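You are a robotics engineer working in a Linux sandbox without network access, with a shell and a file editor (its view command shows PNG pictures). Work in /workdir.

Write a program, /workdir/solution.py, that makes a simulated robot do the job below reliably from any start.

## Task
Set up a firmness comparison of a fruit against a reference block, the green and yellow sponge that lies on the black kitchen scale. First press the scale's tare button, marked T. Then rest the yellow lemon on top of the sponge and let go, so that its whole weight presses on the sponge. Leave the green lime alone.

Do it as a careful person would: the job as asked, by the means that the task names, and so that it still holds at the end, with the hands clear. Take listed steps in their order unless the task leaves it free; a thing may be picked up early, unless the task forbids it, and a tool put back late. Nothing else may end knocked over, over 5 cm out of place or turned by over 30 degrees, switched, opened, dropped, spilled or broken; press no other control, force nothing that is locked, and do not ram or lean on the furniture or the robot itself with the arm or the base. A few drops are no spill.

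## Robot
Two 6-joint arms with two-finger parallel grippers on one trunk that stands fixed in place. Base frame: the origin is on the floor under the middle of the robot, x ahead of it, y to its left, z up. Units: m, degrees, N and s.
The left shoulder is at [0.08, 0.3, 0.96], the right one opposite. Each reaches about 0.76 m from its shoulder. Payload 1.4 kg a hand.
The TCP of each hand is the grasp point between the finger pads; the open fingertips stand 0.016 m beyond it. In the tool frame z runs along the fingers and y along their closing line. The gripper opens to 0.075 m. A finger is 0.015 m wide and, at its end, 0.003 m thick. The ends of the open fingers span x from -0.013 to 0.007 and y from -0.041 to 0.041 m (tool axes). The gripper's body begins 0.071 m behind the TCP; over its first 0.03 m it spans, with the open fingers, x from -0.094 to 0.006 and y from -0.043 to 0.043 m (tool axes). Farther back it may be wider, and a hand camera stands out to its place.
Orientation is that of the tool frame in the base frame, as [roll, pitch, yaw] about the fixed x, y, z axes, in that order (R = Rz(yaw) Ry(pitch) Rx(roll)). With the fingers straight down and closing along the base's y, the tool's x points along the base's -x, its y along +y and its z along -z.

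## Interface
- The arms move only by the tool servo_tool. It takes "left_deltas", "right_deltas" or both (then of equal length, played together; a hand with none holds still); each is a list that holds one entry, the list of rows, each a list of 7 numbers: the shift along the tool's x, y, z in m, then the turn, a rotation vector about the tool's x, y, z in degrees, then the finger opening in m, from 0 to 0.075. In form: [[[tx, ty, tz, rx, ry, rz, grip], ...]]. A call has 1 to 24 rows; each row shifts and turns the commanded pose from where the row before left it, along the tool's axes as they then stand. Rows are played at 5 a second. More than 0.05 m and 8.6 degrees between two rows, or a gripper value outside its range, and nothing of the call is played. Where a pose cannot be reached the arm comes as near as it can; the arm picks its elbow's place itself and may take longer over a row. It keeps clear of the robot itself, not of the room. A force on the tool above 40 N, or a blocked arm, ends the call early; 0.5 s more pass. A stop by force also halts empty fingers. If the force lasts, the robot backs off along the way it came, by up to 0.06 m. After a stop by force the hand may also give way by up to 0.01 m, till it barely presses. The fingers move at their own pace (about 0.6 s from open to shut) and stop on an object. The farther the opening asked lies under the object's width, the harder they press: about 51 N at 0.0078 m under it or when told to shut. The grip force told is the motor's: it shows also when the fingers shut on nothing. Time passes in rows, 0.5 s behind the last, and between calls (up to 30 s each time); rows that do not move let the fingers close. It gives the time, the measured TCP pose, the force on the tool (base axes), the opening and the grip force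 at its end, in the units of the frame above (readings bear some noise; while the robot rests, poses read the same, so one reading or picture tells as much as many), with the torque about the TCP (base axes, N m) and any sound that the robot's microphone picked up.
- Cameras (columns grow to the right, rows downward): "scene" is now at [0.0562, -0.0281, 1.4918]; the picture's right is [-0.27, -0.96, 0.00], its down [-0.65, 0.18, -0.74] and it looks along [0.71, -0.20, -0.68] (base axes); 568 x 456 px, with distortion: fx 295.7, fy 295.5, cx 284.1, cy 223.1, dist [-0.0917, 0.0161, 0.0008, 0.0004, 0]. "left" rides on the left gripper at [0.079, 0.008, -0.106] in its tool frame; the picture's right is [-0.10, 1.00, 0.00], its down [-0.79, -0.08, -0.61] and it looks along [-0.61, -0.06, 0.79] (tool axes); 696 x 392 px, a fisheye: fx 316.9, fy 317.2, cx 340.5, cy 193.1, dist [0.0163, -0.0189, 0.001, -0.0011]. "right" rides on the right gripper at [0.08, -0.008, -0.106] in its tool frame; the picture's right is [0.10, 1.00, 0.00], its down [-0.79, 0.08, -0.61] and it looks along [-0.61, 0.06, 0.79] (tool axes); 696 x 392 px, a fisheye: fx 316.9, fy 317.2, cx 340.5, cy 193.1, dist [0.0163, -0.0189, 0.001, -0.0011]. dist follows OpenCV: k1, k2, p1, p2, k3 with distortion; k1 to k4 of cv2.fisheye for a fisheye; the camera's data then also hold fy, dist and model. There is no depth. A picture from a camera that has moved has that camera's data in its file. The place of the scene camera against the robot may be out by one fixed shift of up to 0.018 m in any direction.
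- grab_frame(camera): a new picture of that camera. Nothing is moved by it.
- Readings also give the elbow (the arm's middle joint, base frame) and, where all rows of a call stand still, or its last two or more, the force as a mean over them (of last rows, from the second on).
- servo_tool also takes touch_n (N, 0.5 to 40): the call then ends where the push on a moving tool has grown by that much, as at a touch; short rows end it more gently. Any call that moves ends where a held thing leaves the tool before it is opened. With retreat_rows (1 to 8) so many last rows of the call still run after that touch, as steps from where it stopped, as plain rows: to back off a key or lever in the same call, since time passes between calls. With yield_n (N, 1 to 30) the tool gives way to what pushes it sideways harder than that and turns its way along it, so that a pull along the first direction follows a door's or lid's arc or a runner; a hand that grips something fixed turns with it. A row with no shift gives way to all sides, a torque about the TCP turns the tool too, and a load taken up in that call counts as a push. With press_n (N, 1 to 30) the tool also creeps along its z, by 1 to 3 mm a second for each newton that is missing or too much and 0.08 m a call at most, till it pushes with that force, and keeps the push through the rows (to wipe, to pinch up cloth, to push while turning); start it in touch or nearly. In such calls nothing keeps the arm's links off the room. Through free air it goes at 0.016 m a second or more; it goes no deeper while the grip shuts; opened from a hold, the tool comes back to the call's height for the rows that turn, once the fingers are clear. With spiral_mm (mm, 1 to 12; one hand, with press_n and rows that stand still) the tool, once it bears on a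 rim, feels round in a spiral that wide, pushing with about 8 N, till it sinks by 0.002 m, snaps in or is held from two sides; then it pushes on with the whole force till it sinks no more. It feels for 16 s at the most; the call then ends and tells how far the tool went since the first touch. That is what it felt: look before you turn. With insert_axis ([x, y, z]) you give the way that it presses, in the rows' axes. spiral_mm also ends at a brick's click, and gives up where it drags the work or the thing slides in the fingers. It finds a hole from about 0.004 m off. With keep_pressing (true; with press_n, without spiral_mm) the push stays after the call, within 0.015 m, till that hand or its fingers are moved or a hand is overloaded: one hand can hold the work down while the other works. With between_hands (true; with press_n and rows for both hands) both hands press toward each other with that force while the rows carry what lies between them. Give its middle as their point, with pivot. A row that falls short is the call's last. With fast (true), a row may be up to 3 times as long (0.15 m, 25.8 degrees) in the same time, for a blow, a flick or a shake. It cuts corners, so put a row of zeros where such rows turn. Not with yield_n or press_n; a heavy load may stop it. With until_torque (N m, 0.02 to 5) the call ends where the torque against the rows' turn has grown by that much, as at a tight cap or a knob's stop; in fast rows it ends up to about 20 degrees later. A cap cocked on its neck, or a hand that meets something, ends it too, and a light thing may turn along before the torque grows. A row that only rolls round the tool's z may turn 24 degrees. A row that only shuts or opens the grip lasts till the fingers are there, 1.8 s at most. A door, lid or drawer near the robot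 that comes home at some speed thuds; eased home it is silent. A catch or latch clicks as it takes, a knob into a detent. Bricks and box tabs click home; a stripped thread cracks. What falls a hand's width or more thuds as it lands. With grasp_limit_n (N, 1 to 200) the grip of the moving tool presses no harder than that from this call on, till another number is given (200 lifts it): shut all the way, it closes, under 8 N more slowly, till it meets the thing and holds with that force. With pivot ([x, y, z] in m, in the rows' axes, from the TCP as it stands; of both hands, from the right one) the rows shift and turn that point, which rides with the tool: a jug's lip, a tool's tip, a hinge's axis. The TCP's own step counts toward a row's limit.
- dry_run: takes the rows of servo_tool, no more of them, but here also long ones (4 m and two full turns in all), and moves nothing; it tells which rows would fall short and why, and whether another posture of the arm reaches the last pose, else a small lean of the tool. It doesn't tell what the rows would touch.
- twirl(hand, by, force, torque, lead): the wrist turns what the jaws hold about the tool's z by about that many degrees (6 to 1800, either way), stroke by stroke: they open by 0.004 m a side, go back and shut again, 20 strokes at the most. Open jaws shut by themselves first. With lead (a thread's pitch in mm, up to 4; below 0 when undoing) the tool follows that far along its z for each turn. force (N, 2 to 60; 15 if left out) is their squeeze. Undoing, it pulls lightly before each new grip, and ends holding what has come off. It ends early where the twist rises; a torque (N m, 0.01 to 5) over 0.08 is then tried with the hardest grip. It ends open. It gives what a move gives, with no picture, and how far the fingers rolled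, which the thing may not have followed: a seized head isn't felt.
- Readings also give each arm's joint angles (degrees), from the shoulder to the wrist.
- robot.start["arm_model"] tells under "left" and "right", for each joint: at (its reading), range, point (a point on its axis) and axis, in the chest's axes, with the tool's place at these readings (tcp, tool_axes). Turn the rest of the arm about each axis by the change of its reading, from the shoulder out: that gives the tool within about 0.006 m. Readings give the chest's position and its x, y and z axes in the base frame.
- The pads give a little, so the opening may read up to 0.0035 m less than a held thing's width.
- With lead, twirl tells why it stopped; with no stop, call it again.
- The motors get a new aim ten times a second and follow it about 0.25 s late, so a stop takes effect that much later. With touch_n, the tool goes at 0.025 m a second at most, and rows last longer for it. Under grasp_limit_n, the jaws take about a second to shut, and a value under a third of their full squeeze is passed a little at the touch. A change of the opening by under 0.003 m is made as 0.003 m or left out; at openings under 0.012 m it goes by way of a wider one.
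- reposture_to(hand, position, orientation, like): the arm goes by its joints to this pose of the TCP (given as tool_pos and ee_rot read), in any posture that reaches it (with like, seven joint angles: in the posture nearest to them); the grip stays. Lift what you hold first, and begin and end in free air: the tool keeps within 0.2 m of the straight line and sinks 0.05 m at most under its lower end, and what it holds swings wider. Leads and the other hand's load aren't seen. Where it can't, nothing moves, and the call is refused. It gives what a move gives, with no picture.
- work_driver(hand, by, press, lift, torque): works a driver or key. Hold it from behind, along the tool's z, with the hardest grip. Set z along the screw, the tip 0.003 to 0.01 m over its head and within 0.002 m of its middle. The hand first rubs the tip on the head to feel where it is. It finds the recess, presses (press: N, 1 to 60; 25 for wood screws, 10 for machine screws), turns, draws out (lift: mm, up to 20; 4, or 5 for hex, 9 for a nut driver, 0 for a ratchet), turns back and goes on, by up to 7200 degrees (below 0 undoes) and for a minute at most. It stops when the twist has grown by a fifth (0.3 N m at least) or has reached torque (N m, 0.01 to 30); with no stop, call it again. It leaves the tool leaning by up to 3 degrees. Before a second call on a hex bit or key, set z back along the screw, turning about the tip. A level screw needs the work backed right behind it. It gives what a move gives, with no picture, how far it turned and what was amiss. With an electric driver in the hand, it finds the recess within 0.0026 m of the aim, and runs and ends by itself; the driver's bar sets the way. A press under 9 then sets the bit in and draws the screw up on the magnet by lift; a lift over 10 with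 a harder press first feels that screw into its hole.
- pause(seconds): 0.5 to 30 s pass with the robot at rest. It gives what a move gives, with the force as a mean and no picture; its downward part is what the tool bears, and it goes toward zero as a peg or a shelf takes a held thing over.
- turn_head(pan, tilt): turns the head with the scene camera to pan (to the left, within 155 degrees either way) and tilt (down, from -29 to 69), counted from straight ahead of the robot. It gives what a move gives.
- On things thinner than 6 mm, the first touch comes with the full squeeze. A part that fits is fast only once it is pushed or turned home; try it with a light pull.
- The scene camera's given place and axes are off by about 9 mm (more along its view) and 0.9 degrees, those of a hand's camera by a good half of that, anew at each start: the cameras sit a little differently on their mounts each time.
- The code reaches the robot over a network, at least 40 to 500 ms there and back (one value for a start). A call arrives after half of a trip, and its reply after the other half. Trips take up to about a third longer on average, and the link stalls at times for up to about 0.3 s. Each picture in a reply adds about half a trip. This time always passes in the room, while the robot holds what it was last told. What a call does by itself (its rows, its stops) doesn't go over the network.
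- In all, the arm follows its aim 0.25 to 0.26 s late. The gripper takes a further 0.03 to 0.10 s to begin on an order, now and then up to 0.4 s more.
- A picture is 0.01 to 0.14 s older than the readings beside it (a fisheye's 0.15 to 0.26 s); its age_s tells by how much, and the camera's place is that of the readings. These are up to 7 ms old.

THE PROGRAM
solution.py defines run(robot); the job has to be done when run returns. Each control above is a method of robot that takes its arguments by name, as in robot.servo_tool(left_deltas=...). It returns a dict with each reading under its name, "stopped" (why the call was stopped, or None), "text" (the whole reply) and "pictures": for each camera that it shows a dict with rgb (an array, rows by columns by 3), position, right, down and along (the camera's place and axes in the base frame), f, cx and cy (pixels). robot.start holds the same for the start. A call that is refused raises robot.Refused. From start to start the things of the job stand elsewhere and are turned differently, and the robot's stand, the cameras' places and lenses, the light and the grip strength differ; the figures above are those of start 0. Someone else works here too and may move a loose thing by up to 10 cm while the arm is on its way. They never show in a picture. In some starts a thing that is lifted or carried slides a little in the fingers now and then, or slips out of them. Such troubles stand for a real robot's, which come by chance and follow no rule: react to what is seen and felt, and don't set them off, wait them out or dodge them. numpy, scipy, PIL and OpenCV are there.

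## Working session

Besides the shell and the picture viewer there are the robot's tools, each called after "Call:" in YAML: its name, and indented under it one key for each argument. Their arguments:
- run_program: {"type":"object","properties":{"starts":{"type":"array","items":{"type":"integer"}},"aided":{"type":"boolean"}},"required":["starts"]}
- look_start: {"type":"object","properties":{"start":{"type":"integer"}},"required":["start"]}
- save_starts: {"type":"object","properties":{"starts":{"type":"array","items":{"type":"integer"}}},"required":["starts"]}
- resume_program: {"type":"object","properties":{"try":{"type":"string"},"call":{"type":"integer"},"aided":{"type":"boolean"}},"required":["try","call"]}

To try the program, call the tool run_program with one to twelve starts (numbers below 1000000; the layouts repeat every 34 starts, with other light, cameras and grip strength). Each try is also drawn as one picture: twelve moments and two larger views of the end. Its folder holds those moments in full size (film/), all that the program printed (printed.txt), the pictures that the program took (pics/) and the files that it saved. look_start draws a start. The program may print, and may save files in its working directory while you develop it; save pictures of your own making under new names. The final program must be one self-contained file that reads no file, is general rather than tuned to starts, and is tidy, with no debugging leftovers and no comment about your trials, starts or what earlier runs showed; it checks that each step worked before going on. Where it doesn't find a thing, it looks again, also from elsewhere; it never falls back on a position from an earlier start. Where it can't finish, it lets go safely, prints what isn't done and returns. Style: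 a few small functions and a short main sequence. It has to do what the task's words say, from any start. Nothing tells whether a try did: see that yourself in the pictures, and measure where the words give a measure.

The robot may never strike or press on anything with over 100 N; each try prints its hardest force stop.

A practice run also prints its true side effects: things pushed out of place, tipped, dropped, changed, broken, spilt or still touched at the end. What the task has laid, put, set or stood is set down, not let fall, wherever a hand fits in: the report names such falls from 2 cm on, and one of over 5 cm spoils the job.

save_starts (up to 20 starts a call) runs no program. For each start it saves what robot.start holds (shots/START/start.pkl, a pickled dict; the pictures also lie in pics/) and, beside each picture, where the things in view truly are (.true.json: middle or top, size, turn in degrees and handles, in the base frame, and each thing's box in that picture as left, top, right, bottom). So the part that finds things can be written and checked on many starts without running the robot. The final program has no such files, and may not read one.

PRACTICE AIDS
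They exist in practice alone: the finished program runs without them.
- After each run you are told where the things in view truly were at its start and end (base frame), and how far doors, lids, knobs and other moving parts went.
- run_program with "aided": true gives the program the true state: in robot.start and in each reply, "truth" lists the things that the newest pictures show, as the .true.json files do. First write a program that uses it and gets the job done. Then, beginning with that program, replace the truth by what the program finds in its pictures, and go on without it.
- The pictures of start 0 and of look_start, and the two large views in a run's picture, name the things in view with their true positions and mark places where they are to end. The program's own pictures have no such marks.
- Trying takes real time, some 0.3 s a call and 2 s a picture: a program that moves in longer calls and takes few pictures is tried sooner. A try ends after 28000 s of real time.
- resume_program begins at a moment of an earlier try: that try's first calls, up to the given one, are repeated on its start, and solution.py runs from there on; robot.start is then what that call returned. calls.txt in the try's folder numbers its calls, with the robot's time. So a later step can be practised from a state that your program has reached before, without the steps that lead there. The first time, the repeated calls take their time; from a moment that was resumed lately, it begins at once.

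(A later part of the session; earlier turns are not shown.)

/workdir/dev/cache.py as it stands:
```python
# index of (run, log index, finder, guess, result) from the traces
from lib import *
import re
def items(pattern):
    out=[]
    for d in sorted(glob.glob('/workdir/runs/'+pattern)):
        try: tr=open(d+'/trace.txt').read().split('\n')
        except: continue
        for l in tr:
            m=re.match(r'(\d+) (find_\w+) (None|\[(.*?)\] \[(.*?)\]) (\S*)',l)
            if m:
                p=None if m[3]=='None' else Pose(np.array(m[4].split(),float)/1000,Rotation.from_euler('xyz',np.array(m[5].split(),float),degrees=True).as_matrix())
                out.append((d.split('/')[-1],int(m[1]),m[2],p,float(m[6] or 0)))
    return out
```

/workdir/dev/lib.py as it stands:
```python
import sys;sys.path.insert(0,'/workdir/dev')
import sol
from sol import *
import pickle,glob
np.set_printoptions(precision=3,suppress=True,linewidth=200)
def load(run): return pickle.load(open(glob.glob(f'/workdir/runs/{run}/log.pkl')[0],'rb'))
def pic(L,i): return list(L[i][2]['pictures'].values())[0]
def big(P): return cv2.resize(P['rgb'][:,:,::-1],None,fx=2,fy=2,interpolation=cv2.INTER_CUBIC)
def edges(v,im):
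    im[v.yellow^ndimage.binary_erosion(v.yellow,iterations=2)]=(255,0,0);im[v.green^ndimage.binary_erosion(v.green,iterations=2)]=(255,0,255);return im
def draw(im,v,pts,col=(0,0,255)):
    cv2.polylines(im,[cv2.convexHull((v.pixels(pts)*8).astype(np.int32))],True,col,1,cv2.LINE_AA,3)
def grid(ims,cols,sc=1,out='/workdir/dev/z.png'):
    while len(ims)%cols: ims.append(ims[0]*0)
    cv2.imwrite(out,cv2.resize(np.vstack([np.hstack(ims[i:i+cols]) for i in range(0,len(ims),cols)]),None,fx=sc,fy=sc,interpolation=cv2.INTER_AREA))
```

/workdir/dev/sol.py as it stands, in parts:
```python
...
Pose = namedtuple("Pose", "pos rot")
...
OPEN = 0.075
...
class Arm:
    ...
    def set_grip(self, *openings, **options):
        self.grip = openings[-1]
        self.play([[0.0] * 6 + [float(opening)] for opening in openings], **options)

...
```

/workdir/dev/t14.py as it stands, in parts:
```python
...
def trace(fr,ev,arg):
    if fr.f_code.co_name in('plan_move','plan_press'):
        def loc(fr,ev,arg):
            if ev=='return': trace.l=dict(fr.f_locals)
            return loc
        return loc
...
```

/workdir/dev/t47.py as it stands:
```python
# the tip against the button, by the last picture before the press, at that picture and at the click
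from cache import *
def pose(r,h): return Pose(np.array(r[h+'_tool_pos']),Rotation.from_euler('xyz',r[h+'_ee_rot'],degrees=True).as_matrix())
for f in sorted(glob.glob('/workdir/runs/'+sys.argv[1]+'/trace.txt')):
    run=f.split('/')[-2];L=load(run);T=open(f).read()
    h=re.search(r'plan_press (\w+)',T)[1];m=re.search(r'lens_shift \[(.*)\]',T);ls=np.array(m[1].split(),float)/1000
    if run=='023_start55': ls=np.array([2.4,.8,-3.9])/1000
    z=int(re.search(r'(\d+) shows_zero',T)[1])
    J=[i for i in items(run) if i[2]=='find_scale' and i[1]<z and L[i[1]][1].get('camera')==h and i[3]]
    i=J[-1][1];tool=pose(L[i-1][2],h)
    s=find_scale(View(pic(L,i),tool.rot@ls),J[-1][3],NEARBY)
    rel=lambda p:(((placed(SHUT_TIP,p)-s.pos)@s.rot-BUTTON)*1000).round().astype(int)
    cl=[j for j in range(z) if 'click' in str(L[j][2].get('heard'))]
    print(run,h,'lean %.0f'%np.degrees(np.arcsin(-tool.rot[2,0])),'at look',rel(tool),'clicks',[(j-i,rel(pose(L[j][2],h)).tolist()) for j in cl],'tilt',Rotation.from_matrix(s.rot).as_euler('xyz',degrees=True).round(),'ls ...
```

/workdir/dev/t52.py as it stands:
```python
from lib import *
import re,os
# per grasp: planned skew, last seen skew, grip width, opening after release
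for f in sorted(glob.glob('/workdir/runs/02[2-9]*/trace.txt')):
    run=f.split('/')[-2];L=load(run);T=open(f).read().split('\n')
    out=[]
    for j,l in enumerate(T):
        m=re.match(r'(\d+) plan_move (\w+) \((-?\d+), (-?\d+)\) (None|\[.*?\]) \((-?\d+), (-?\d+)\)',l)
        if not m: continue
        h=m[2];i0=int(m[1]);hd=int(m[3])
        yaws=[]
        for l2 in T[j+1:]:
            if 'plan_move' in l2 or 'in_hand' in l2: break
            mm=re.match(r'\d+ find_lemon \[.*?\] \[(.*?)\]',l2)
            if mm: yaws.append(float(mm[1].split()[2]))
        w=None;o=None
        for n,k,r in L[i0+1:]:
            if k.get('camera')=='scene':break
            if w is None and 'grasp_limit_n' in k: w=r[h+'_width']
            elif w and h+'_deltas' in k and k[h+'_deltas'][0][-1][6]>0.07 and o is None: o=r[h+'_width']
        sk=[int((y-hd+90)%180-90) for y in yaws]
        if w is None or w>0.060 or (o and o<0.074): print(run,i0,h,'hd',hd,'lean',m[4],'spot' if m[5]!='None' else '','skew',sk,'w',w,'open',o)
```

Call:
run_program:
  starts: [39,6,73,74,71,107,108,141]

```text
start 39: the program ran to its end; ended at 232 s after 131 calls; force stops 0; side effects: none; picture: runs/026_start39/film.png
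truly, at the start (base frame, m): kitchen scale tare button middle [0.531, 0.058, 0.929], slid to -0.0 (shut 0.0, open 0.002); lemon middle [0.607, -0.04, 0.938]; sponge middle [0.635, 0.113, 0.944]; lime middle [0.507, 0.273, 0.933]; measuring jug middle [0.51, -0.265, 0.982], turned -90.0 degrees; top sink run drawer middle [0.624, 0.155, 0.787], slid to 0.0 (shut 0.0, open 0.475); kitchen scale middle [0.617, 0.113, 0.919], turned -90.0 degrees; kettle switch middle [0.649, -0.453, 0.948], turned to 0.0 degrees (shut 0.0, open 14.0); right sink run cupboard door middle [0.426, -0.395, 0.515], turned to 0.0 degrees (shut 0.0, open 94.0); kettle base middle [0.721, -0.368, 0.921], turned -70.0 degrees; second sink run drawer middle [0.624, 0.155, 0.641], slid to 0.0 (shut 0.0, open 0.475); kettle middle [0.732, -0.398, 1.024], turned -70.0 degrees
truly, at the end (base frame, m): kitchen scale tare button middle [0.531, 0.058, 0.929], slid to -0.0 (shut 0.0, open 0.002); lemon middle [0.635, 0.109, 0.986]; sponge middle [0.634, 0.114, 0.944]; measuring jug middle [0.51, -0.265, 0.982], turned -90.0 degrees; lime middle [0.507, 0.273, 0.933]; kettle switch middle [0.649, -0.453, 0.948], turned to 0.0 degrees (shut 0.0, open 14.0)
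truly, parts that move: kitchen scale tare button slides from 0 (shut) to 2 (open) mm: -0 at the start, -0 to 2 on the way, -0 at the end; top sink run drawer slides from 0 (shut) to 475 (open) mm: 0 at the start, 0 to 0 on the way, 0 at the end; kettle switch turns from 0 (shut) to 14 (open) degrees: 0 at the start, 0 to 0 on the way, 0 at the end; right sink run cupboard door turns from 0 (shut) to 94 (open) degrees: 0 at the start, 0 to 0 on the way, 0 at the end; second sink run drawer slides from 0 (shut) to 475 (open) mm: 0 at the start, 0 to 0 on the way, 0 at the end; kettle lid turns from 0 (shut) to 82 (open) degrees: -0 at the start, -0 to -0 on the way, -0 at the end
Done: the scale is tared, the lemon rests on the sponge and the display shows its weight.

start 6: the program ran to its end; ended at 185 s after 100 calls; force stops 0; side effects: none; picture: runs/026_start6/film.png
truly, at the start (base frame, m): kitchen scale tare button middle [0.531, 0.045, 0.929], slid to -0.0 (shut 0.0, open 0.002); lemon middle [0.535, -0.157, 0.938]; sponge middle [0.635, 0.1, 0.944]; lime middle [0.507, 0.26, 0.933]; measuring jug middle [0.51, -0.315, 0.982], turned -90.0 degrees; kitchen scale middle [0.617, 0.1, 0.919], turned -90.0 degrees; top sink run drawer middle [0.624, 0.105, 0.787], slid to 0.0 (shut 0.0, open 0.475); right sink run cupboard door middle [0.426, -0.445, 0.515], turned to 0.0 degrees (shut 0.0, open 94.0); kettle switch middle [0.649, -0.503, 0.948], turned to 0.0 degrees (shut 0.0, open 14.0); second sink run drawer middle [0.624, 0.105, 0.641], slid to 0.0 (shut 0.0, open 0.475)
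truly, at the end (base frame, m): kitchen scale tare button middle [0.531, 0.045, 0.929], slid to -0.0 (shut 0.0, open 0.002); lemon middle [0.638, 0.1, 0.987]; sponge middle [0.635, 0.1, 0.944]; measuring jug middle [0.51, -0.315, 0.982], turned -90.0 degrees; lime middle [0.507, 0.26, 0.933]
truly, parts that move: kitchen scale tare button slides from 0 (shut) to 2 (open) mm: -0 at the start, -0 to 2 on the way, -0 at the end; top sink run drawer slides from 0 (shut) to 475 (open) mm: 0 at the start, 0 to 0 on the way, 0 at the end; right sink run cupboard door turns from 0 (shut) to 94 (open) degrees: 0 at the start, 0 to 0 on the way, 0 at the end; kettle switch turns from 0 (shut) to 14 (open) degrees: 0 at the start, 0 to 0 on the way, 0 at the end; second sink run drawer slides from 0 (shut) to 475 (open) mm: 0 at the start, 0 to 0 on the way, 0 at the end; kettle lid turns from 0 (shut) to 82 (open) degrees: -0 at the start, -0 to -0 on the way, -0 at the end
Done: the scale is tared, the lemon rests on the sponge and the display shows its weight.

start 73: the program ran to its end; ended at 238 s after 131 calls; force stops 0; side effects: none; picture: runs/026_start73/film.png
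truly, at the start (base frame, m): kitchen scale tare button middle [0.531, 0.058, 0.929], slid to -0.0 (shut 0.0, open 0.002); lemon middle [0.607, -0.04, 0.938]; sponge middle [0.635, 0.113, 0.944]; lime middle [0.507, 0.273, 0.933]; measuring jug middle [0.51, -0.265, 0.982], turned -90.0 degrees; top sink run drawer middle [0.624, 0.155, 0.787], slid to 0.0 (shut 0.0, open 0.475); kitchen scale middle [0.617, 0.113, 0.919], turned -90.0 degrees; kettle switch middle [0.649, -0.453, 0.948], turned to 0.0 degrees (shut 0.0, open 14.0); right sink run cupboard door middle [0.426, -0.395, 0.515], turned to 0.0 degrees (shut 0.0, open 94.0); kettle base middle [0.721, -0.368, 0.921], turned -70.0 degrees; second sink run drawer middle [0.624, 0.155, 0.641], slid to 0.0 (shut 0.0, open 0.475); kettle middle [0.732, -0.398, 1.024], turned -70.0 degrees
truly, at the end (base frame, m): kitchen scale tare button middle [0.531, 0.058, 0.929], slid to -0.0 (shut 0.0, open 0.002); lemon middle [0.637, 0.114, 0.987]; sponge middle [0.635, 0.113, 0.944]; measuring jug middle [0.51, -0.265, 0.982], turned -90.0 degrees; lime middle [0.507, 0.273, 0.933]; kettle switch middle [0.649, -0.453, 0.948], turned to 0.0 degrees (shut 0.0, open 14.0)
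truly, parts that move: kitchen scale tare button slides from 0 (shut) to 2 (open) mm: -0 at the start, -0 to 2 on the way, -0 at the end; top sink run drawer slides from 0 (shut) to 475 (open) mm: 0 at the start, 0 to 0 on the way, 0 at the end; kettle switch turns from 0 (shut) to 14 (open) degrees: 0 at the start, 0 to 0 on the way, 0 at the end; right sink run cupboard door turns from 0 (shut) to 94 (open) degrees: 0 at the start, 0 to 0 on the way, 0 at the end; second sink run drawer slides from 0 (shut) to 475 (open) mm: 0 at the start, 0 to 0 on the way, 0 at the end; kettle lid turns from 0 (shut) to 82 (open) degrees: -0 at the start, -0 to -0 on the way, -0 at the end
Done: the scale is tared, the lemon rests on the sponge and the display shows its weight.

start 74: the program ran to its end; ended at 277 s after 141 calls; force stops 0; side effects: none; picture: runs/026_start74/film.png
truly, at the start (base frame, m): kitchen scale tare button middle [0.531, 0.045, 0.929], slid to -0.0 (shut 0.0, open 0.002); lemon middle [0.535, -0.157, 0.938]; sponge middle [0.635, 0.1, 0.944]; lime middle [0.507, 0.26, 0.933]; measuring jug middle [0.51, -0.315, 0.982], turned -90.0 degrees; kitchen scale middle [0.617, 0.1, 0.919], turned -90.0 degrees; top sink run drawer middle [0.624, 0.105, 0.787], slid to 0.0 (shut 0.0, open 0.475); right sink run cupboard door middle [0.426, -0.445, 0.515], turned to 0.0 degrees (shut 0.0, open 94.0); kettle switch middle [0.649, -0.503, 0.948], turned to 0.0 degrees (shut 0.0, open 14.0); second sink run drawer middle [0.624, 0.105, 0.641], slid to 0.0 (shut 0.0, open 0.475)
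truly, at the end (base frame, m): kitchen scale tare button middle [0.531, 0.045, 0.929], slid to -0.0 (shut 0.0, open 0.002); lemon middle [0.635, 0.103, 0.987]; sponge middle [0.636, 0.1, 0.944]; measuring jug middle [0.51, -0.315, 0.982], turned -90.0 degrees; lime middle [0.507, 0.26, 0.933]
truly, parts that move: kitchen scale tare button slides from 0 (shut) to 2 (open) mm: -0 at the start, -0 to 1.5 on the way, -0 at the end; top sink run drawer slides from 0 (shut) to 475 (open) mm: 0 at the start, 0 to 0 on the way, 0 at the end; right sink run cupboard door turns from 0 (shut) to 94 (open) degrees: 0 at the start, 0 to 0 on the way, 0 at the end; kettle switch turns from 0 (shut) to 14 (open) degrees: 0 at the start, 0 to 0 on the way, 0 at the end; second sink run drawer slides from 0 (shut) to 475 (open) mm: 0 at the start, 0 to 0 on the way, 0 at the end; kettle lid turns from 0 (shut) to 82 (open) degrees: -0 at the start, -0 to -0 on the way, -0 at the end
Done: the scale is tared, the lemon rests on the sponge and the display shows its weight.

start 71: the program ran to its end; ended at 196 s after 102 calls; force stops 0; side effects: none; picture: runs/026_start71/film.png
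truly, at the start (base frame, m): kitchen scale tare button middle [0.531, 0.054, 0.929], slid to -0.0 (shut 0.0, open 0.002); lemon middle [0.564, -0.088, 0.938]; sponge middle [0.635, 0.109, 0.944]; lime middle [0.507, 0.269, 0.933]; measuring jug middle [0.51, -0.265, 0.982], turned -90.0 degrees; top sink run drawer middle [0.624, 0.155, 0.787], slid to 0.0 (shut 0.0, open 0.475); kitchen scale middle [0.617, 0.109, 0.919], turned -90.0 degrees; kettle switch middle [0.649, -0.453, 0.948], turned to 0.0 degrees (shut 0.0, open 14.0); right sink run cupboard door middle [0.426, -0.395, 0.515], turned to 0.0 degrees (shut 0.0, open 94.0); kettle base middle [0.721, -0.368, 0.921], turned -70.0 degrees; second sink run drawer middle [0.624, 0.155, 0.641], slid to 0.0 (shut 0.0, open 0.475); kettle middle [0.732, -0.398, 1.024], turned -70.0 degrees
truly, at the end (base frame, m): kitchen scale tare button middle [0.531, 0.054, 0.929], slid to -0.0 (shut 0.0, open 0.002); lemon middle [0.635, 0.108, 0.987]; sponge middle [0.635, 0.109, 0.944]; measuring jug middle [0.51, -0.265, 0.982], turned -90.0 degrees; lime middle [0.507, 0.269, 0.933]
truly, parts that move: kitchen scale tare button slides from 0 (shut) to 2 (open) mm: -0 at the start, -0 to 2 on the way, -0 at the end; top sink run drawer slides from 0 (shut) to 475 (open) mm: 0 at the start, 0 to 0 on the way, 0 at the end; kettle switch turns from 0 (shut) to 14 (open) degrees: 0 at the start, 0 to 0 on the way, 0 at the end; right sink run cupboard door turns from 0 (shut) to 94 (open) degrees: 0 at the start, 0 to 0 on the way, 0 at the end; second sink run drawer slides from 0 (shut) to 475 (open) mm: 0 at the start, 0 to 0 on the way, 0 at the end; kettle lid turns from 0 (shut) to 82 (open) degrees: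 -0 at the start, -0 to -0 on the way, -0 at the end
Done: the scale is tared, the lemon rests on the sponge and the display shows its weight.

start 107: the program ran to its end; ended at 177 s after 98 calls; force stops 0; side effects: none; picture: runs/026_start107/film.png
truly, at the start (base frame, m): kitchen scale tare button middle [0.531, 0.058, 0.929], slid to -0.0 (shut 0.0, open 0.002); lemon middle [0.607, -0.04, 0.938]; sponge middle [0.635, 0.113, 0.944]; lime middle [0.507, 0.273, 0.933]; measuring jug middle [0.51, -0.265, 0.982], turned -90.0 degrees; top sink run drawer middle [0.624, 0.155, 0.787], slid to 0.0 (shut 0.0, open 0.475); kitchen scale middle [0.617, 0.113, 0.919], turned -90.0 degrees; kettle switch middle [0.649, -0.453, 0.948], turned to 0.0 degrees (shut 0.0, open 14.0); right sink run cupboard door middle [0.426, -0.395, 0.515], turned to 0.0 degrees (shut 0.0, open 94.0); kettle base middle [0.721, -0.368, 0.921], turned -70.0 degrees; second sink run drawer middle [0.624, 0.155, 0.641], slid to 0.0 (shut 0.0, open 0.475); kettle middle [0.732, -0.398, 1.024], turned -70.0 degrees
truly, at the end (base frame, m): kitchen scale tare button middle [0.531, 0.058, 0.929], slid to -0.0 (shut 0.0, open 0.002); lemon middle [0.634, 0.112, 0.987]; sponge middle [0.635, 0.113, 0.944]; measuring jug middle [0.51, -0.265, 0.982], turned -90.0 degrees; lime middle [0.507, 0.273, 0.933]; kettle switch middle [0.649, -0.453, 0.948], turned to 0.0 degrees (shut 0.0, open 14.0)
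truly, parts that move: kitchen scale tare button slides from 0 (shut) to 2 (open) mm: -0 at the start, -0 to 1.7 on the way, -0 at the end; top sink run drawer slides from 0 (shut) to 475 (open) mm: 0 at the start, 0 to 0 on the way, 0 at the end; kettle switch turns from 0 (shut) to 14 (open) degrees: 0 at the start, 0 to 0 on the way, 0 at the end; right sink run cupboard door turns from 0 (shut) to 94 (open) degrees: 0 at the start, 0 to 0 on the way, 0 at the end; second sink run drawer slides from 0 (shut) to 475 (open) mm: 0 at the start, 0 to 0 on the way, 0 at the end; kettle lid turns from 0 (shut) to 82 (open) degrees: -0 at the start, -0 to -0 on the way, -0 at the end
Done: the scale is tared, the lemon rests on the sponge and the display shows its weight.

start 108: the program ran to its end; ended at 201 s after 98 calls; force stops 0; side effects: none; picture: runs/026_start108/film.png
truly, at the start (base frame, m): kitchen scale tare button middle [0.531, 0.045, 0.929], slid to -0.0 (shut 0.0, open 0.002); lemon middle [0.535, -0.157, 0.938]; sponge middle [0.635, 0.1, 0.944]; lime middle [0.507, 0.26, 0.933]; measuring jug middle [0.51, -0.315, 0.982], turned -90.0 degrees; kitchen scale middle [0.617, 0.1, 0.919], turned -90.0 degrees; top sink run drawer middle [0.624, 0.105, 0.787], slid to 0.0 (shut 0.0, open 0.475); right sink run cupboard door middle [0.426, -0.445, 0.515], turned to 0.0 degrees (shut 0.0, open 94.0); kettle switch middle [0.649, -0.503, 0.948], turned to 0.0 degrees (shut 0.0, open 14.0); second sink run drawer middle [0.624, 0.105, 0.641], slid to 0.0 (shut 0.0, open 0.475)
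truly, at the end (base frame, m): kitchen scale tare button middle [0.531, 0.045, 0.929], slid to -0.0 (shut 0.0, open 0.002); lemon middle [0.634, 0.1, 0.987]; sponge middle [0.635, 0.1, 0.944]; measuring jug middle [0.51, -0.315, 0.982], turned -90.0 degrees; lime middle [0.507, 0.26, 0.933]
truly, parts that move: kitchen scale tare button slides from 0 (shut) to 2 (open) mm: -0 at the start, -0 to 0.9 on the way, -0 at the end; top sink run drawer slides from 0 (shut) to 475 (open) mm: 0 at the start, 0 to 0 on the way, 0 at the end; right sink run cupboard door turns from 0 (shut) to 94 (open) degrees: 0 at the start, 0 to 0 on the way, 0 at the end; kettle switch turns from 0 (shut) to 14 (open) degrees: 0 at the start, 0 to 0 on the way, 0 at the end; second sink run drawer slides from 0 (shut) to 475 (open) mm: 0 at the start, 0 to 0 on the way, 0 at the end; kettle lid turns from 0 (shut) to 82 (open) degrees: -0 at the start, -0 to -0 on the way, -0 at the end
Done: the scale is tared, the lemon rests on the sponge and the display shows its weight.

start 141: the program ran to its end; ended at 283 s after 132 calls; force stops 0; side effects: none; picture: runs/026_start141/film.png
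truly, at the start (base frame, m): kitchen scale tare button middle [0.531, 0.058, 0.929], slid to -0.0 (shut 0.0, open 0.002); lemon middle [0.607, -0.04, 0.938]; sponge middle [0.635, 0.113, 0.944]; lime middle [0.507, 0.273, 0.933]; measuring jug middle [0.51, -0.265, 0.982], turned -90.0 degrees; top sink run drawer middle [0.624, 0.155, 0.787], slid to 0.0 (shut 0.0, open 0.475); kitchen scale middle [0.617, 0.113, 0.919], turned -90.0 degrees; kettle switch middle [0.649, -0.453, 0.948], turned to 0.0 degrees (shut 0.0, open 14.0); right sink run cupboard door middle [0.426, -0.395, 0.515], turned to 0.0 degrees (shut 0.0, open 94.0); kettle base middle [0.721, -0.368, 0.921], turned -70.0 degrees; second sink run drawer middle [0.624, 0.155, 0.641], slid to 0.0 (shut 0.0, open 0.475); kettle middle [0.732, -0.398, 1.024], turned -70.0 degrees
truly, at the end (base frame, m): kitchen scale tare button middle [0.531, 0.058, 0.929], slid to -0.0 (shut 0.0, open 0.002); lemon middle [0.636, 0.114, 0.987]; sponge middle [0.635, 0.113, 0.944]; measuring jug middle [0.51, -0.265, 0.982], turned -90.0 degrees; lime middle [0.507, 0.273, 0.933]; kettle switch middle [0.649, -0.453, 0.948], turned to 0.0 degrees (shut 0.0, open 14.0)
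truly, parts that move: kitchen scale tare button slides from 0 (shut) to 2 (open) mm: -0 at the start, -0 to 2 on the way, -0 at the end; top sink run drawer slides from 0 (shut) to 475 (open) mm: 0 at the start, 0 to 0 on the way, 0 at the end; kettle switch turns from 0 (shut) to 14 (open) degrees: 0 at the start, 0 to 0 on the way, 0 at the end; right sink run cupboard door turns from 0 (shut) to 94 (open) degrees: 0 at the start, 0 to 0 on the way, 0 at the end; second sink run drawer slides from 0 (shut) to 475 (open) mm: 0 at the start, 0 to 0 on the way, 0 at the end; kettle lid turns from 0 (shut) to 82 (open) degrees: -0 at the start, -0 to -0 on the way, -0 at the end
Done: the scale is tared, the lemon rests on the sponge and the display shows its weight.
```

```bash
cd /workdir/dev; python t52.py | grep ^026; sed -n '/plan_press/,/shows_zero/p' ../runs/026_start108/trace.txt | cut -c1-150; sed -i 's/^    if run==.023_start55.*$//' t47.py; python t47.py '02[56]*' 2>&1 | tail -16
```

```text
8 plan_press left (-50, 46) 
10    left t 23.3 pos [ 307.6  225.6 1159.3] lag [ 1.1  1.9 -0.9] F [0.9, 1.4, -0.5] w 0.075 0.0
12    left t 26.8 pos [ 442.3  132.1 1140.1] lag [-0.8  1.2  4.4] F [-0.4, -0.1, 1.7] w 0.075 0.1
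14    left t 29.1 pos [476.8 120.4 992.2] lag [-0.9  0.2  2.5] F [-6.9, 1.3, -3.2] w 0.075 0.0
15 lens_shift [-1.5  3.5 11.6] 
16    left t 35.1 pos [477.7 120.7 991.1] lag [0.  0.5 1.4] F [-1.1, 1.0, -0.9] w 0.0 0.0
17 find_scale [534.3  95.9 934. ] [ 1. -2. -1.] 0.98
18    left t 40.1 pos [528.5  50.7 986.8] lag [0.6 3.  3.9] F [-8.3, 4.0, -3.8] w 0.0 0.1
19    left t 41.1 pos [528.4  48.6 985.5] lag [1.1 3.4 3.9] F [0.4, -1.0, 0.3] w 0.0 0.0
20 find_scale [537.4  94.1 932.9] [ 1. -3. -1.] 0.96
21    left t 43.7 pos [530.5  46.3 974.9] lag [0.2 3.2 8.7] F [0.8, 1.1, 3.1] w 0.0 0.1
22    left t 44.6 pos [531.6  46.1 970.8] lag [0.4 2.9 7.1] F [0.0, 0.5, 1.9] w 0.0 0.0
23 find_scale [537.   94.5 932.3] [ 1. -2. -1.] 0.96
24    left t 46.8 pos [531.2  46.  965.6] lag [1.1 2.2 6.8] F [-0.4, 0.8, 3.8] w 0.0 0.0
25 find_scale [535.5  94.5 933.3] [ 1. -3. -1.] 0.97
26    left t 50.2 pos [530.1  45.9 951. ] lag [2.  1.3 9. ] F [1.1, 0.0, 2.5] w 0.0 0.0
27    [text] 51.5 ['heard: click']
27    left t 51.5 pos [532.5  44.6 950.6] lag [ 4.4 -0.  12.6] F [0.5, 0.5, 2.8] w 0.0 0.0
28    left t 52.9 pos [534.8  43.6 950. ] lag [ 6.7 -1.  16. ] F [1.3, -0.8, 3.1] w 0.0 0.0
29    left t 55.2 pos [509.2  67.  995.9] lag [-1.   1.  -8.5] F [0.4, -0.7, -2.1] w 0.0 0.0
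30 find_scale [539.7  95.7 933.1] [ 0. -3. -2.] 0.98
30 shows_zero True 
025_start25 right lean 30 at look [-2  2 25] clicks [(2, [0, 1, 4])] tilt [ 6. -3. -1.] ls [1. 4. 5.]
Traceback (most recent call last):
  File "/workdir/dev/t47.py", line 10, in <module>
    i=J[-1][1];tool=pose(L[i-1][2],h)
                    ~~~~^^^^^^^^^^^^^
  File "/workdir/dev/t47.py", line 3, in pose
    def pose(r,h): return Pose(np.array(r[h+'_tool_pos']),Rotation.from_euler('xyz',r[h+'_ee_rot'],degrees=True).as_matrix())
                                        ~^^^^^^^^^^^^^^^
KeyError: 'left_tool_pos'
```

```bash
cd /workdir/dev; grep -h plan_move ../runs/026_start39/trace.txt; cat > t52.py <<'E'
from lib import *
import re,os
# per grasp: planned skew, last seen skew, grip width, opening after release, where the lemon was let go and seen next
for f in sorted(glob.glob('/workdir/runs/'+sys.argv[1]+'/trace.txt')):
    run=f.split('/')[-2];L=load(run);T=open(f).read().split('\n')
    for j,l in enumerate(T):
        m=re.match(r'(\d+) plan_move (\w+) \((-?\d+), (-?\d+)\) (None|\(.*?\)) \[(.*?)\]',l)
        if not m: continue
        h=m[2];i0=int(m[1]);hd=int(m[3])
        yaws=[]
        for l2 in T[j+1:]:
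            if 'plan_move' in l2 or 'in_hand' in l2: break
            mm=re.match(r'\d+ find_lemon \[.*?\] \[(.*?)\]',l2)
            if mm: yaws.append(float(mm[1].split()[2]))
        w=None;o=None;p=None;heard=[]
        for q,(n,k,r) in enumerate(L[i0+1:]):
            if k.get('camera')=='scene':break
            if r.get('heard'): heard.append(r['heard'])
            if w is None and 'grasp_limit_n' in k: w=r[h+'_width']
            elif w and h+'_deltas' in k and k[h+'_deltas'][0][-1][6]>0.07 and o is None: o=r[h+'_width'];p=np.array(r[h+'_tool_pos'])*1000
        nxt=[x for x in T if x.startswith(f'{i0+1+q} ')]
        le=[x for x in nxt if 'find_lemon' in x][-1:]
        sw=[x.split()[2] for x in nxt if 'shows_weight' in x]
        sk=[int((y-hd+90)%180-90) for y in yaws]
        print(run[4:],i0,h,'hd',hd,'lean',m[4],'spot' if m[5]=='None' else '','skew',sk,'w',w,'open',o,'at',None if p is None else p.round(),'then',le[0].split('find_lemon')[1] if le else None,sw,heard or '')
E
python t52.py '026*'
```

```text
39 plan_move left (-30, 54) None [550.  -50.  938.6] [180.  50. 175.] 
64 plan_move left (-50, 50) (-15, 50) [547.7 -58.7 939. ] [180.  50. 160.] 
98 plan_move left (-15, 54) (0, 54) [645.  113.2 988.6] [180.  54. 180.] 
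start107 38 left hd -35 lean 50 spot skew [-44, -46, -45, 47] w 0.064 open 0.0746 at [564. -57. 942.] then  [558.9 -53.9 938.2] [ -0.   0. -46.] 0.94 ['False'] 
start107 63 left hd -45 lean 50  skew [0, 0, 3, -23] w 0.0543 open 0.0749 at [643. 112. 989.] then  [630.2 109.  987.4] [-0.  0. -6.] 0.97 ['True'] 
start108 38 right hd -45 lean 46 spot skew [-54, -56, -57, 87] w 0.0663 open 0.075 at [ 527. -129.  933.] then  [ 525.1 -134.   938.7] [ -0.  -0. -49.] 0.98 ['False'] 
start108 68 left hd -45 lean 50  skew [-5, -6, -14, -19] w 0.0542 open 0.075 at [644.  99. 992.] then  [641.9  96.8 988.6] [  0.   0. 172.] 0.95 ['True'] 
start141 42 left hd -30 lean 54 spot skew [-51, -50, -53, 44] w 0.065 open 0.075 at [551. -52. 935.] then  [554.5 -54.  939.2] [  0.  -0. -55.] 0.86 ['False'] 
start141 68 left hd -50 lean 50  skew [2, 3, 4, 11] w 0.0541 open 0.075 at [642. 114. 984.] then  [652.  113.7 989.1] [-0. -0. -8.] 0.81 ['False'] 
start141 103 left hd -10 lean 54  skew [7, 7, 3, 8] w 0.0555 open 0.075 at [644. 115. 988.] then  [653.1 116.1 989.1] [ 0. -0.  5.] 0.84 ['True'] 
start39 39 left hd -30 lean 54 spot skew [-48, -50, -52, 54] w 0.0655 open 0.0745 at [548. -60. 942.] then  [547.7 -58.7 939. ] [  0.  -0. -51.] 0.92 ['False'] 
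start39 64 left hd -50 lean 50  skew [0, 0, 1, -20] w 0.054 open 0.075 at [641. 109. 980.] then  [645.  113.2 988.6] [ -0.   0. 163.] 0.96 ['False'] 
start39 98 left hd -15 lean 54  skew [0, 2, 6, 11] w 0.0545 open 0.075 at [645. 110. 988.] then  [644.8 114.4 988.7] [ 0. -0. -2.] 0.96 ['True'] 
start6 40 right hd -45 lean 46 spot skew [-54, -55, -55, -88] w 0.0665 open 0.0745 at [ 529. -127.  933.] then  [ 524.9 -132.5  938.8] [  0.   0. 136.] 0.97 ['False'] 
start6 70 left hd -40 lean 50  skew [-7, -8, -9, -16] w 0.0539 open 0.0749 at [646.  98. 990.] then  [640.3  93.6 988.4] [-0. -0. -9.] 0.93 ['True'] 
start71 39 right hd 20 lean 34 spot skew [45, 47, 48, 53] w 0.0632 open 0.0751 at [488. -87. 933.] then  [486.2 -87.3 939. ] [ 0. -0. 16.] 0.90 ['False'] 
start71 73 left hd -5 lean 50  skew [20, 21, 18, 23] w 0.0544 open 0.0751 at [642. 112. 986.] then  [649.4 113.8 988.4] [   0.    0. -179.] 0.94 ['True'] 
start73 38 left hd -35 lean 50 spot skew [-44, -46, -45, 36] w 0.0627 open 0.075 at [561. -52. 942.] then  [550.8 -55.2 938.6] [  0.   0. -44.] 0.98 ['False'] 
start73 65 left hd -40 lean 50  skew [-1, 0, 4, 10] w 0.0543 open 0.075 at [642. 111. 980.] then  [635.4 102.5 987.5] [ -0.   0. -13.] 0.97 ['False'] 
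start73 100 left hd -15 lean 54  skew [2, 5, 3, 7] w 0.0543 open 0.075 at [647. 115. 989.] then  [636.8 108.1 987.5] [  -0.   -0. -179.] 0.97 ['True'] 
start74 39 right hd -45 lean 50 spot skew [-54, -56, -58, -67] w 0.0645 open 0.0747 at [ 523. -128.  934.] then  [ 525.3 -132.9  939. ] [  0.   0. 138.] 0.95 ['False'] 
start74 71 left hd -40 lean 50  skew [-3, -5, -4, -22] w 0.0539 open 0.075 at [643. 102. 981.] then  [646.2 105.6 988.5] [  0.   0. 173.] 0.94 ['False'] 
start74 107 left hd -5 lean 58  skew [-5, -3, -3, 4] w 0.0542 open 0.075 at [644. 100. 994.] then  [645.7 100.9 988.7] [  0.   0. 177.] 0.93 ['True'] 
```

```bash
cd /workdir/dev; cat > inject.py <<'E'


# ---- development only: made-up troubles, chosen by the start's own readings ----
_run2 = run
def run(robot):
    G = globals()
    seed = int(abs(robot.start['left_tool_pos'][0] * 1e4 + robot.start['right_tool_pos'][1] * 1e5 + robot.start['pictures']['scene']['rgb'].sum()))
    rng = np.random.default_rng(seed)
    state = {'n': 0, 'drop': True}
    _survey = G['survey']
    def off(lo, hi):
        a = rng.uniform(0, 2 * np.pi); return rng.uniform(lo, hi) * np.array([np.cos(a), np.sin(a), 0])
    def survey2(*a):
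        s = _survey(*a); state['n'] += 1
        if state['n'] == 1:
            d = off(0.04, 0.10); print('inject: scale believed off by', (d * 1000).round())
            s.scale = Pose(s.scale.pos + d, s.scale.rot)
        return s
    G['survey'] = survey2
    _move = G['move_lemon']
    def move2(scene, arms):
        state['m'] = state.get('m', 0) + 1
        if state['m'] == 1:
            d = off(0.03, 0.10); print('inject: lemon believed off by', (d * 1000).round())
            scene.lemon = Pose(scene.lemon.pos + d, scene.lemon.rot)
        return _move(scene, arms)
    G['move_lemon'] = move2
    _carry = G['carry']
    def carry2(arm, goal, height):
        if state['drop']:
            state['drop'] = False
            f = rng.uniform(0.0, 0.6); print('inject: dropped at', round(f, 2))
            _carry(arm, Pose(arm.aim.pos + f * (goal.pos - arm.aim.pos), arm.aim.rot), height if f > 0.15 else arm.aim.pos[2] + 0.03)
            arm.set_grip(OPEN); arm.set_grip(0.0, 0.0)
        return _carry(arm, goal, height)
    G['carry'] = carry2
    _run2(robot)
E
cd ..; cat dev/sol.py dev/log_wrap.py dev/inject.py > solution.py
```

```text
(no output)
```

Call:
run_program:
  starts: [2,4,8,10,13,18,20,24]

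```text
start 2: the program ran to its end; ended at 299 s after 148 calls; force stops 0; side effects: none; picture: runs/027_start2/film.png
truly, at the start (base frame, m): kitchen scale tare button middle [0.531, 0.094, 0.929], slid to -0.0 (shut 0.0, open 0.002); lemon middle [0.624, -0.002, 0.938]; sponge middle [0.635, 0.149, 0.944]; lime middle [0.507, 0.309, 0.933]; measuring jug middle [0.51, -0.365, 0.982], turned -90.0 degrees; kitchen scale middle [0.617, 0.149, 0.919], turned -90.0 degrees; top sink run drawer middle [0.624, 0.055, 0.787], slid to 0.0 (shut 0.0, open 0.475); kettle switch middle [0.649, -0.553, 0.948], turned to 0.0 degrees (shut 0.0, open 14.0); right sink run cupboard door middle [0.426, -0.495, 0.515], turned to 0.0 degrees (shut 0.0, open 94.0); kettle base middle [0.721, -0.468, 0.921], turned -70.0 degrees
truly, at the end (base frame, m): kitchen scale tare button middle [0.531, 0.094, 0.929], slid to -0.0 (shut 0.0, open 0.002); lemon middle [0.636, 0.155, 0.987]; sponge middle [0.637, 0.154, 0.944]; measuring jug middle [0.51, -0.365, 0.982], turned -90.0 degrees; lime middle [0.507, 0.309, 0.933]
truly, parts that move: kitchen scale tare button slides from 0 (shut) to 2 (open) mm: -0 at the start, -0 to 1.2 on the way, -0 at the end; top sink run drawer slides from 0 (shut) to 475 (open) mm: 0 at the start, 0 to 0 on the way, 0 at the end; kettle switch turns from 0 (shut) to 14 (open) degrees: 0 at the start, 0 to 0 on the way, 0 at the end; right sink run cupboard door turns from 0 (shut) to 94 (open) degrees: 0 at the start, 0 to 0 on the way, 0 at the end; second sink run drawer slides from 0 (shut) to 475 (open) mm: 0 at the start, 0 to 0 on the way, 0 at the end; third sink run drawer slides from 0 (shut) to 475 (open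) mm: 0 at the start, 0 to 0 on the way, 0 at the end; kettle lid turns from 0 (shut) to 82 (open) degrees: -0 at the start, -0 to -0 on the way, -0 at the end
inject: scale believed off by [ 75. -60.   0.]
Looking afresh: the scale is not where it was.
inject: lemon believed off by [-63. -73.   0.]
Looking afresh: the lemon is not where it was.
inject: dropped at 0.59
Looking afresh: the lemon slipped out.
Done: the scale is tared, the lemon rests on the sponge and the display shows its weight.

start 4: the program ran to its end; ended at 199 s after 101 calls; force stops 0; side effects: none; picture: runs/027_start4/film.png
truly, at the start (base frame, m): kitchen scale tare button middle [0.531, 0.173, 0.929], slid to -0.0 (shut 0.0, open 0.002); lemon middle [0.517, 0.021, 0.938]; sponge middle [0.635, 0.228, 0.944]; lime middle [0.507, 0.388, 0.933]; measuring jug middle [0.51, -0.315, 0.982], turned -90.0 degrees; kitchen scale middle [0.617, 0.228, 0.919], turned -90.0 degrees; top sink run drawer middle [0.624, 0.105, 0.787], slid to 0.0 (shut 0.0, open 0.475); kettle switch middle [0.649, -0.503, 0.948], turned to 0.0 degrees (shut 0.0, open 14.0); right sink run cupboard door middle [0.426, -0.445, 0.515], turned to 0.0 degrees (shut 0.0, open 94.0); second sink run drawer middle [0.624, 0.105, 0.641], slid to 0.0 (shut 0.0, open 0.475)
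truly, at the end (base frame, m): kitchen scale tare button middle [0.531, 0.173, 0.929], slid to -0.0 (shut 0.0, open 0.002); lemon middle [0.629, 0.232, 0.986]; sponge middle [0.635, 0.228, 0.944]; measuring jug middle [0.51, -0.315, 0.982], turned -90.0 degrees; lime middle [0.507, 0.388, 0.933]
truly, parts that move: kitchen scale tare button slides from 0 (shut) to 2 (open) mm: -0 at the start, -0 to 2 on the way, -0 at the end; top sink run drawer slides from 0 (shut) to 475 (open) mm: 0 at the start, 0 to 0 on the way, 0 at the end; kettle switch turns from 0 (shut) to 14 (open) degrees: 0 at the start, 0 to 0 on the way, 0 at the end; right sink run cupboard door turns from 0 (shut) to 94 (open) degrees: 0 at the start, 0 to 0 on the way, 0 at the end; second sink run drawer slides from 0 (shut) to 475 (open) mm: 0 at the start, 0 to 0 on the way, 0 at the end; third sink run drawer slides from 0 (shut) to 475 (open) mm: 0 at the start, 0 to 0 on the way, 0 at the end
inject: scale believed off by [-53. -72.   0.]
inject: lemon believed off by [ 51. -45.   0.]
Looking afresh: the lemon is not where it was.
inject: dropped at 0.28
Looking afresh: the lemon slipped out.
Done: the scale is tared, the lemon rests on the sponge and the display shows its weight.

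start 8: the program ran to its end; ended at 252 s after 112 calls; force stops 0; side effects: none; picture: runs/027_start8/film.png
truly, at the start (base frame, m): kitchen scale tare button middle [0.481, 0.12, 0.929], slid to -0.0 (shut 0.0, open 0.002); lemon middle [0.565, 0.002, 0.938]; sponge middle [0.585, 0.175, 0.944]; lime middle [0.457, 0.335, 0.933]; measuring jug middle [0.46, -0.365, 0.982], turned -90.0 degrees; kitchen scale middle [0.567, 0.175, 0.919], turned -90.0 degrees; kettle switch middle [0.599, -0.553, 0.948], turned to 0.0 degrees (shut 0.0, open 14.0); top sink run drawer middle [0.574, 0.055, 0.787], slid to 0.0 (shut 0.0, open 0.475); kettle lid middle [0.673, -0.471, 1.125], turned to -0.0 degrees (shut 0.0, open 82.0); kettle middle [0.682, -0.498, 1.024], turned -70.0 degrees
truly, at the end (base frame, m): kitchen scale tare button middle [0.481, 0.12, 0.929], slid to -0.0 (shut 0.0, open 0.002); lemon middle [0.59, 0.175, 0.987]; sponge middle [0.585, 0.175, 0.944]; measuring jug middle [0.46, -0.365, 0.982], turned -90.0 degrees; lime middle [0.457, 0.335, 0.933]; kettle switch middle [0.599, -0.553, 0.948], turned to 0.0 degrees (shut 0.0, open 14.0); kettle lid middle [0.673, -0.471, 1.125], turned to -0.0 degrees (shut 0.0, open 82.0)
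truly, parts that move: kitchen scale tare button slides from 0 (shut) to 2 (open) mm: -0 at the start, -0 to 2 on the way, -0 at the end; kettle switch turns from 0 (shut) to 14 (open) degrees: 0 at the start, 0 to 0 on the way, 0 at the end; top sink run drawer slides from 0 (shut) to 475 (open) mm: 0 at the start, 0 to 0 on the way, 0 at the end; kettle lid turns from 0 (shut) to 82 (open) degrees: -0 at the start, -0 to -0 on the way, -0 at the end; second sink run drawer slides from 0 (shut) to 475 (open) mm: 0 at the start, 0 to 0 on the way, 0 at the end; third sink run drawer slides from 0 (shut) to 475 (open) mm: 0 at the start, 0 to 0 on the way, 0 at the end
inject: scale believed off by [57. 70.  0.]
Looking afresh: the scale is not where it was.
inject: lemon believed off by [-79. -36.   0.]
Looking afresh: the lemon is not where it was.
inject: dropped at 0.3
Looking afresh: the lemon slipped out.
Done: the scale is tared, the lemon rests on the sponge and the display shows its weight.

start 10: the program ran to its end; ended at 250 s after 121 calls; force stops 0; side effects: none; picture: runs/027_start10/film.png
truly, at the start (base frame, m): kitchen scale tare button middle [0.49, 0.06, 0.929], slid to -0.0 (shut 0.0, open 0.002); lemon middle [0.426, -0.155, 0.938]; sponge middle [0.594, 0.115, 0.944]; lime middle [0.466, 0.275, 0.933]; measuring jug middle [0.513, -0.365, 0.982], turned -92.0 degrees; kitchen scale middle [0.576, 0.115, 0.919], turned -90.0 degrees; top sink run drawer middle [0.624, 0.055, 0.787], slid to 0.0 (shut 0.0, open 0.475); kettle switch middle [0.649, -0.553, 0.948], turned to 0.0 degrees (shut 0.0, open 14.0); right sink run cupboard door middle [0.426, -0.495, 0.515], turned to 0.0 degrees (shut 0.0, open 94.0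); kettle base middle [0.721, -0.468, 0.921], turned -70.0 degrees
truly, at the end (base frame, m): kitchen scale tare button middle [0.49, 0.06, 0.929], slid to -0.0 (shut 0.0, open 0.002); lemon middle [0.592, 0.115, 0.987]; sponge middle [0.594, 0.115, 0.944]; measuring jug middle [0.513, -0.365, 0.982], turned -92.0 degrees; lime middle [0.466, 0.275, 0.933]
truly, parts that move: kitchen scale tare button slides from 0 (shut) to 2 (open) mm: -0 at the start, -0 to 2 on the way, -0 at the end; top sink run drawer slides from 0 (shut) to 475 (open) mm: 0 at the start, 0 to 0 on the way, 0 at the end; kettle switch turns from 0 (shut) to 14 (open) degrees: 0 at the start, 0 to 0 on the way, 0 at the end; right sink run cupboard door turns from 0 (shut) to 94 (open) degrees: 0 at the start, 0 to 0 on the way, 0 at the end; second sink run drawer slides from 0 (shut) to 475 (open) mm: 0 at the start, 0 to 0 on the way, 0 at the end
inject: scale believed off by [-48.  77.   0.]
Looking afresh: the scale is not where it was.
inject: lemon believed off by [-68.   6.   0.]
Looking afresh: the lemon is not where it was.
inject: dropped at 0.56
Looking afresh: the lemon slipped out.
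Done: the scale is tared, the lemon rests on the sponge and the display shows its weight.

start 13: the program ran to its end; ended at 247 s after 115 calls; force stops 0; side effects: none; picture: runs/027_start13/film.png
truly, at the start (base frame, m): kitchen scale tare button middle [0.481, -0.048, 0.929], slid to -0.0 (shut 0.0, open 0.002); lemon middle [0.551, -0.213, 0.938]; sponge middle [0.585, 0.007, 0.944]; lime middle [0.457, 0.167, 0.933]; measuring jug middle [0.46, -0.515, 0.982], turned -90.0 degrees; kitchen scale middle [0.567, 0.007, 0.919], turned -90.0 degrees; kettle switch middle [0.599, -0.703, 0.948], turned to 0.0 degrees (shut 0.0, open 14.0)
truly, at the end (base frame, m): kitchen scale tare button middle [0.481, -0.048, 0.929], slid to -0.0 (shut 0.0, open 0.002); lemon middle [0.583, 0.009, 0.987]; sponge middle [0.585, 0.007, 0.944]; measuring jug middle [0.46, -0.515, 0.982], turned -90.0 degrees; lime middle [0.457, 0.167, 0.933]
truly, parts that move: kitchen scale tare button slides from 0 (shut) to 2 (open) mm: -0 at the start, -0 to 2 on the way, -0 at the end; kettle switch turns from 0 (shut) to 14 (open) degrees: 0 at the start, 0 to 0 on the way, 0 at the end; top sink run drawer slides from 0 (shut) to 475 (open) mm: 0 at the start, 0 to 0 on the way, 0 at the end; second sink run drawer slides from 0 (shut) to 475 (open) mm: 0 at the start, 0 to 0 on the way, 0 at the end; third sink run drawer slides from 0 (shut) to 475 (open) mm: 0 at the start, 0 to 0 on the way, 0 at the end
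inject: scale believed off by [-57.  45.   0.]
Looking afresh: the scale is not where it was.
inject: lemon believed off by [-45.  43.   0.]
Looking afresh: the lemon is not where it was.
inject: dropped at 0.32
Looking afresh: the lemon slipped out.
Done: the scale is tared, the lemon rests on the sponge and the display shows its weight.

start 18: the program ran to its end; ended at 272 s after 136 calls; force stops 0; side effects: none; picture: runs/027_start18/film.png
truly, at the start (base frame, m): kitchen scale tare button middle [0.531, 0.09, 0.929], slid to -0.0 (shut 0.0, open 0.002); lemon middle [0.483, -0.078, 0.938]; sponge middle [0.635, 0.145, 0.944]; lime middle [0.507, 0.305, 0.933]; measuring jug middle [0.51, -0.265, 0.982], turned -90.0 degrees; kitchen scale middle [0.617, 0.145, 0.919], turned -90.0 degrees; top sink run drawer middle [0.624, 0.155, 0.787], slid to 0.0 (shut 0.0, open 0.475); kettle switch middle [0.649, -0.453, 0.948], turned to 0.0 degrees (shut 0.0, open 14.0); right sink run cupboard door middle [0.426, -0.395, 0.515], turned to 0.0 degrees (shut 0.0, open 94.0); kettle base middle [0.721, -0.368, 0.921], turned -70.0 degrees; second sink run drawer middle [0.624, 0.155, 0.641], slid to 0.0 (shut 0.0, open 0.475); kettle middle [0.732, -0.398, 1.024], turned -70.0 degrees
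truly, at the end (base frame, m): kitchen scale tare button middle [0.531, 0.09, 0.929], slid to -0.0 (shut 0.0, open 0.002); lemon middle [0.636, 0.145, 0.987]; sponge middle [0.636, 0.145, 0.944]; measuring jug middle [0.51, -0.321, 0.982], turned -89.0 degrees; lime middle [0.507, 0.305, 0.933]
truly, parts that move: kitchen scale tare button slides from 0 (shut) to 2 (open) mm: -0 at the start, -0 to 1.7 on the way, -0 at the end; top sink run drawer slides from 0 (shut) to 475 (open) mm: 0 at the start, 0 to 0 on the way, 0 at the end; kettle switch turns from 0 (shut) to 14 (open) degrees: 0 at the start, 0 to 0 on the way, 0 at the end; right sink run cupboard door turns from 0 (shut) to 94 (open) degrees: 0 at the start, 0 to 0 on the way, 0 at the end; second sink run drawer slides from 0 (shut) to 475 (open) mm: 0 at the start, 0 to 0 on the way, 0 at the end; kettle lid turns from 0 (shut) to 82 (open) degrees: -0 at the start, -0 to -0 on the way, -0 at the end
inject: scale believed off by [-69.  19.   0.]
inject: lemon believed off by [88. 23.  0.]
Looking afresh: the lemon is not where it was.
inject: dropped at 0.49
Looking afresh: the lemon slipped out.
Done: the scale is tared, the lemon rests on the sponge and the display shows its weight.

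start 20: the program ran to its end; ended at 408 s after 217 calls; force stops 0; side effects: jug tipped; jug was pushed out of place; picture: runs/027_start20/film.png
truly, at the start (base frame, m): kitchen scale tare button middle [0.481, -0.06, 0.929], slid to -0.0 (shut 0.0, open 0.002); lemon middle [0.505, -0.155, 0.938]; sponge middle [0.585, -0.005, 0.944]; lime middle [0.457, 0.155, 0.933]; measuring jug middle [0.46, -0.515, 0.982], turned -90.0 degrees; kitchen scale middle [0.567, -0.005, 0.919], turned -90.0 degrees; kettle switch middle [0.599, -0.703, 0.948], turned to 0.0 degrees (shut 0.0, open 14.0)
truly, at the end (base frame, m): kitchen scale tare button middle [0.481, -0.06, 0.929], slid to -0.0 (shut 0.0, open 0.002); lemon middle [0.585, -0.007, 0.987]; sponge middle [0.584, -0.004, 0.944]; measuring jug middle [0.512, -0.624, 0.972], turned 0.0 degrees
truly, parts that move: kitchen scale tare button slides from 0 (shut) to 2 (open) mm: -0 at the start, -0 to 2 on the way, -0 at the end; kettle switch turns from 0 (shut) to 14 (open) degrees: 0 at the start, 0 to 0 on the way, 0 at the end; top sink run drawer slides from 0 (shut) to 475 (open) mm: 0 at the start, 0 to 0 on the way, 0 at the end; second sink run drawer slides from 0 (shut) to 475 (open) mm: 0 at the start, 0 to 0 on the way, 0 at the end; third sink run drawer slides from 0 (shut) to 475 (open) mm: 0 at the start, 0 to 0 on the way, 0 at the end; kettle lid turns from 0 (shut) to 82 (open) degrees: -0 at the start, -0 to -0 on the way, -0 at the end
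inject: scale believed off by [-32.  40.   0.]
inject: lemon believed off by [ 9. 32.  0.]
inject: dropped at 0.49
Looking afresh: the lemon slipped out.
Looking afresh: the lemon is not between the fingers.
Looking afresh: the lemon slipped out.
Done: the scale is tared, the lemon rests on the sponge and the display shows its weight.

start 24: the program ran to its end; ended at 216 s after 112 calls; force stops 0; side effects: none; picture: runs/027_start24/film.png
truly, at the start (base frame, m): kitchen scale tare button middle [0.494, 0.06, 0.929], slid to -0.0 (shut 0.0, open 0.002); lemon middle [0.468, -0.109, 0.938]; sponge middle [0.598, 0.115, 0.944]; lime middle [0.47, 0.275, 0.933]; measuring jug middle [0.51, -0.365, 0.982], turned -90.0 degrees; kitchen scale middle [0.58, 0.115, 0.919], turned -90.0 degrees; top sink run drawer middle [0.624, 0.055, 0.787], slid to 0.0 (shut 0.0, open 0.475); kettle switch middle [0.649, -0.553, 0.948], turned to 0.0 degrees (shut 0.0, open 14.0); right sink run cupboard door middle [0.426, -0.495, 0.515], turned to 0.0 degrees (shut 0.0, open 94.0); kettle base middle [0.721, -0.468, 0.921], turned -70.0 degrees
truly, at the end (base frame, m): kitchen scale tare button middle [0.494, 0.06, 0.929], slid to -0.0 (shut 0.0, open 0.002); lemon middle [0.595, 0.115, 0.987]; sponge middle [0.598, 0.115, 0.944]; measuring jug middle [0.51, -0.365, 0.982], turned -90.0 degrees; lime middle [0.47, 0.275, 0.933]
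truly, parts that move: kitchen scale tare button slides from 0 (shut) to 2 (open) mm: -0 at the start, -0 to 2 on the way, -0 at the end; top sink run drawer slides from 0 (shut) to 475 (open) mm: 0 at the start, 0 to 0 on the way, 0 at the end; kettle switch turns from 0 (shut) to 14 (open) degrees: 0 at the start, 0 to 0 on the way, 0 at the end; right sink run cupboard door turns from 0 (shut) to 94 (open) degrees: 0 at the start, 0 to 0 on the way, 0 at the end; second sink run drawer slides from 0 (shut) to 475 (open) mm: 0 at the start, 0 to 0 on the way, 0 at the end
inject: scale believed off by [51. 27.  0.]
inject: lemon believed off by [-51.  26.   0.]
Looking afresh: the lemon is not where it was.
inject: dropped at 0.3
Looking afresh: the lemon slipped out.
Done: the scale is tared, the lemon rests on the sponge and the display shows its weight.
```

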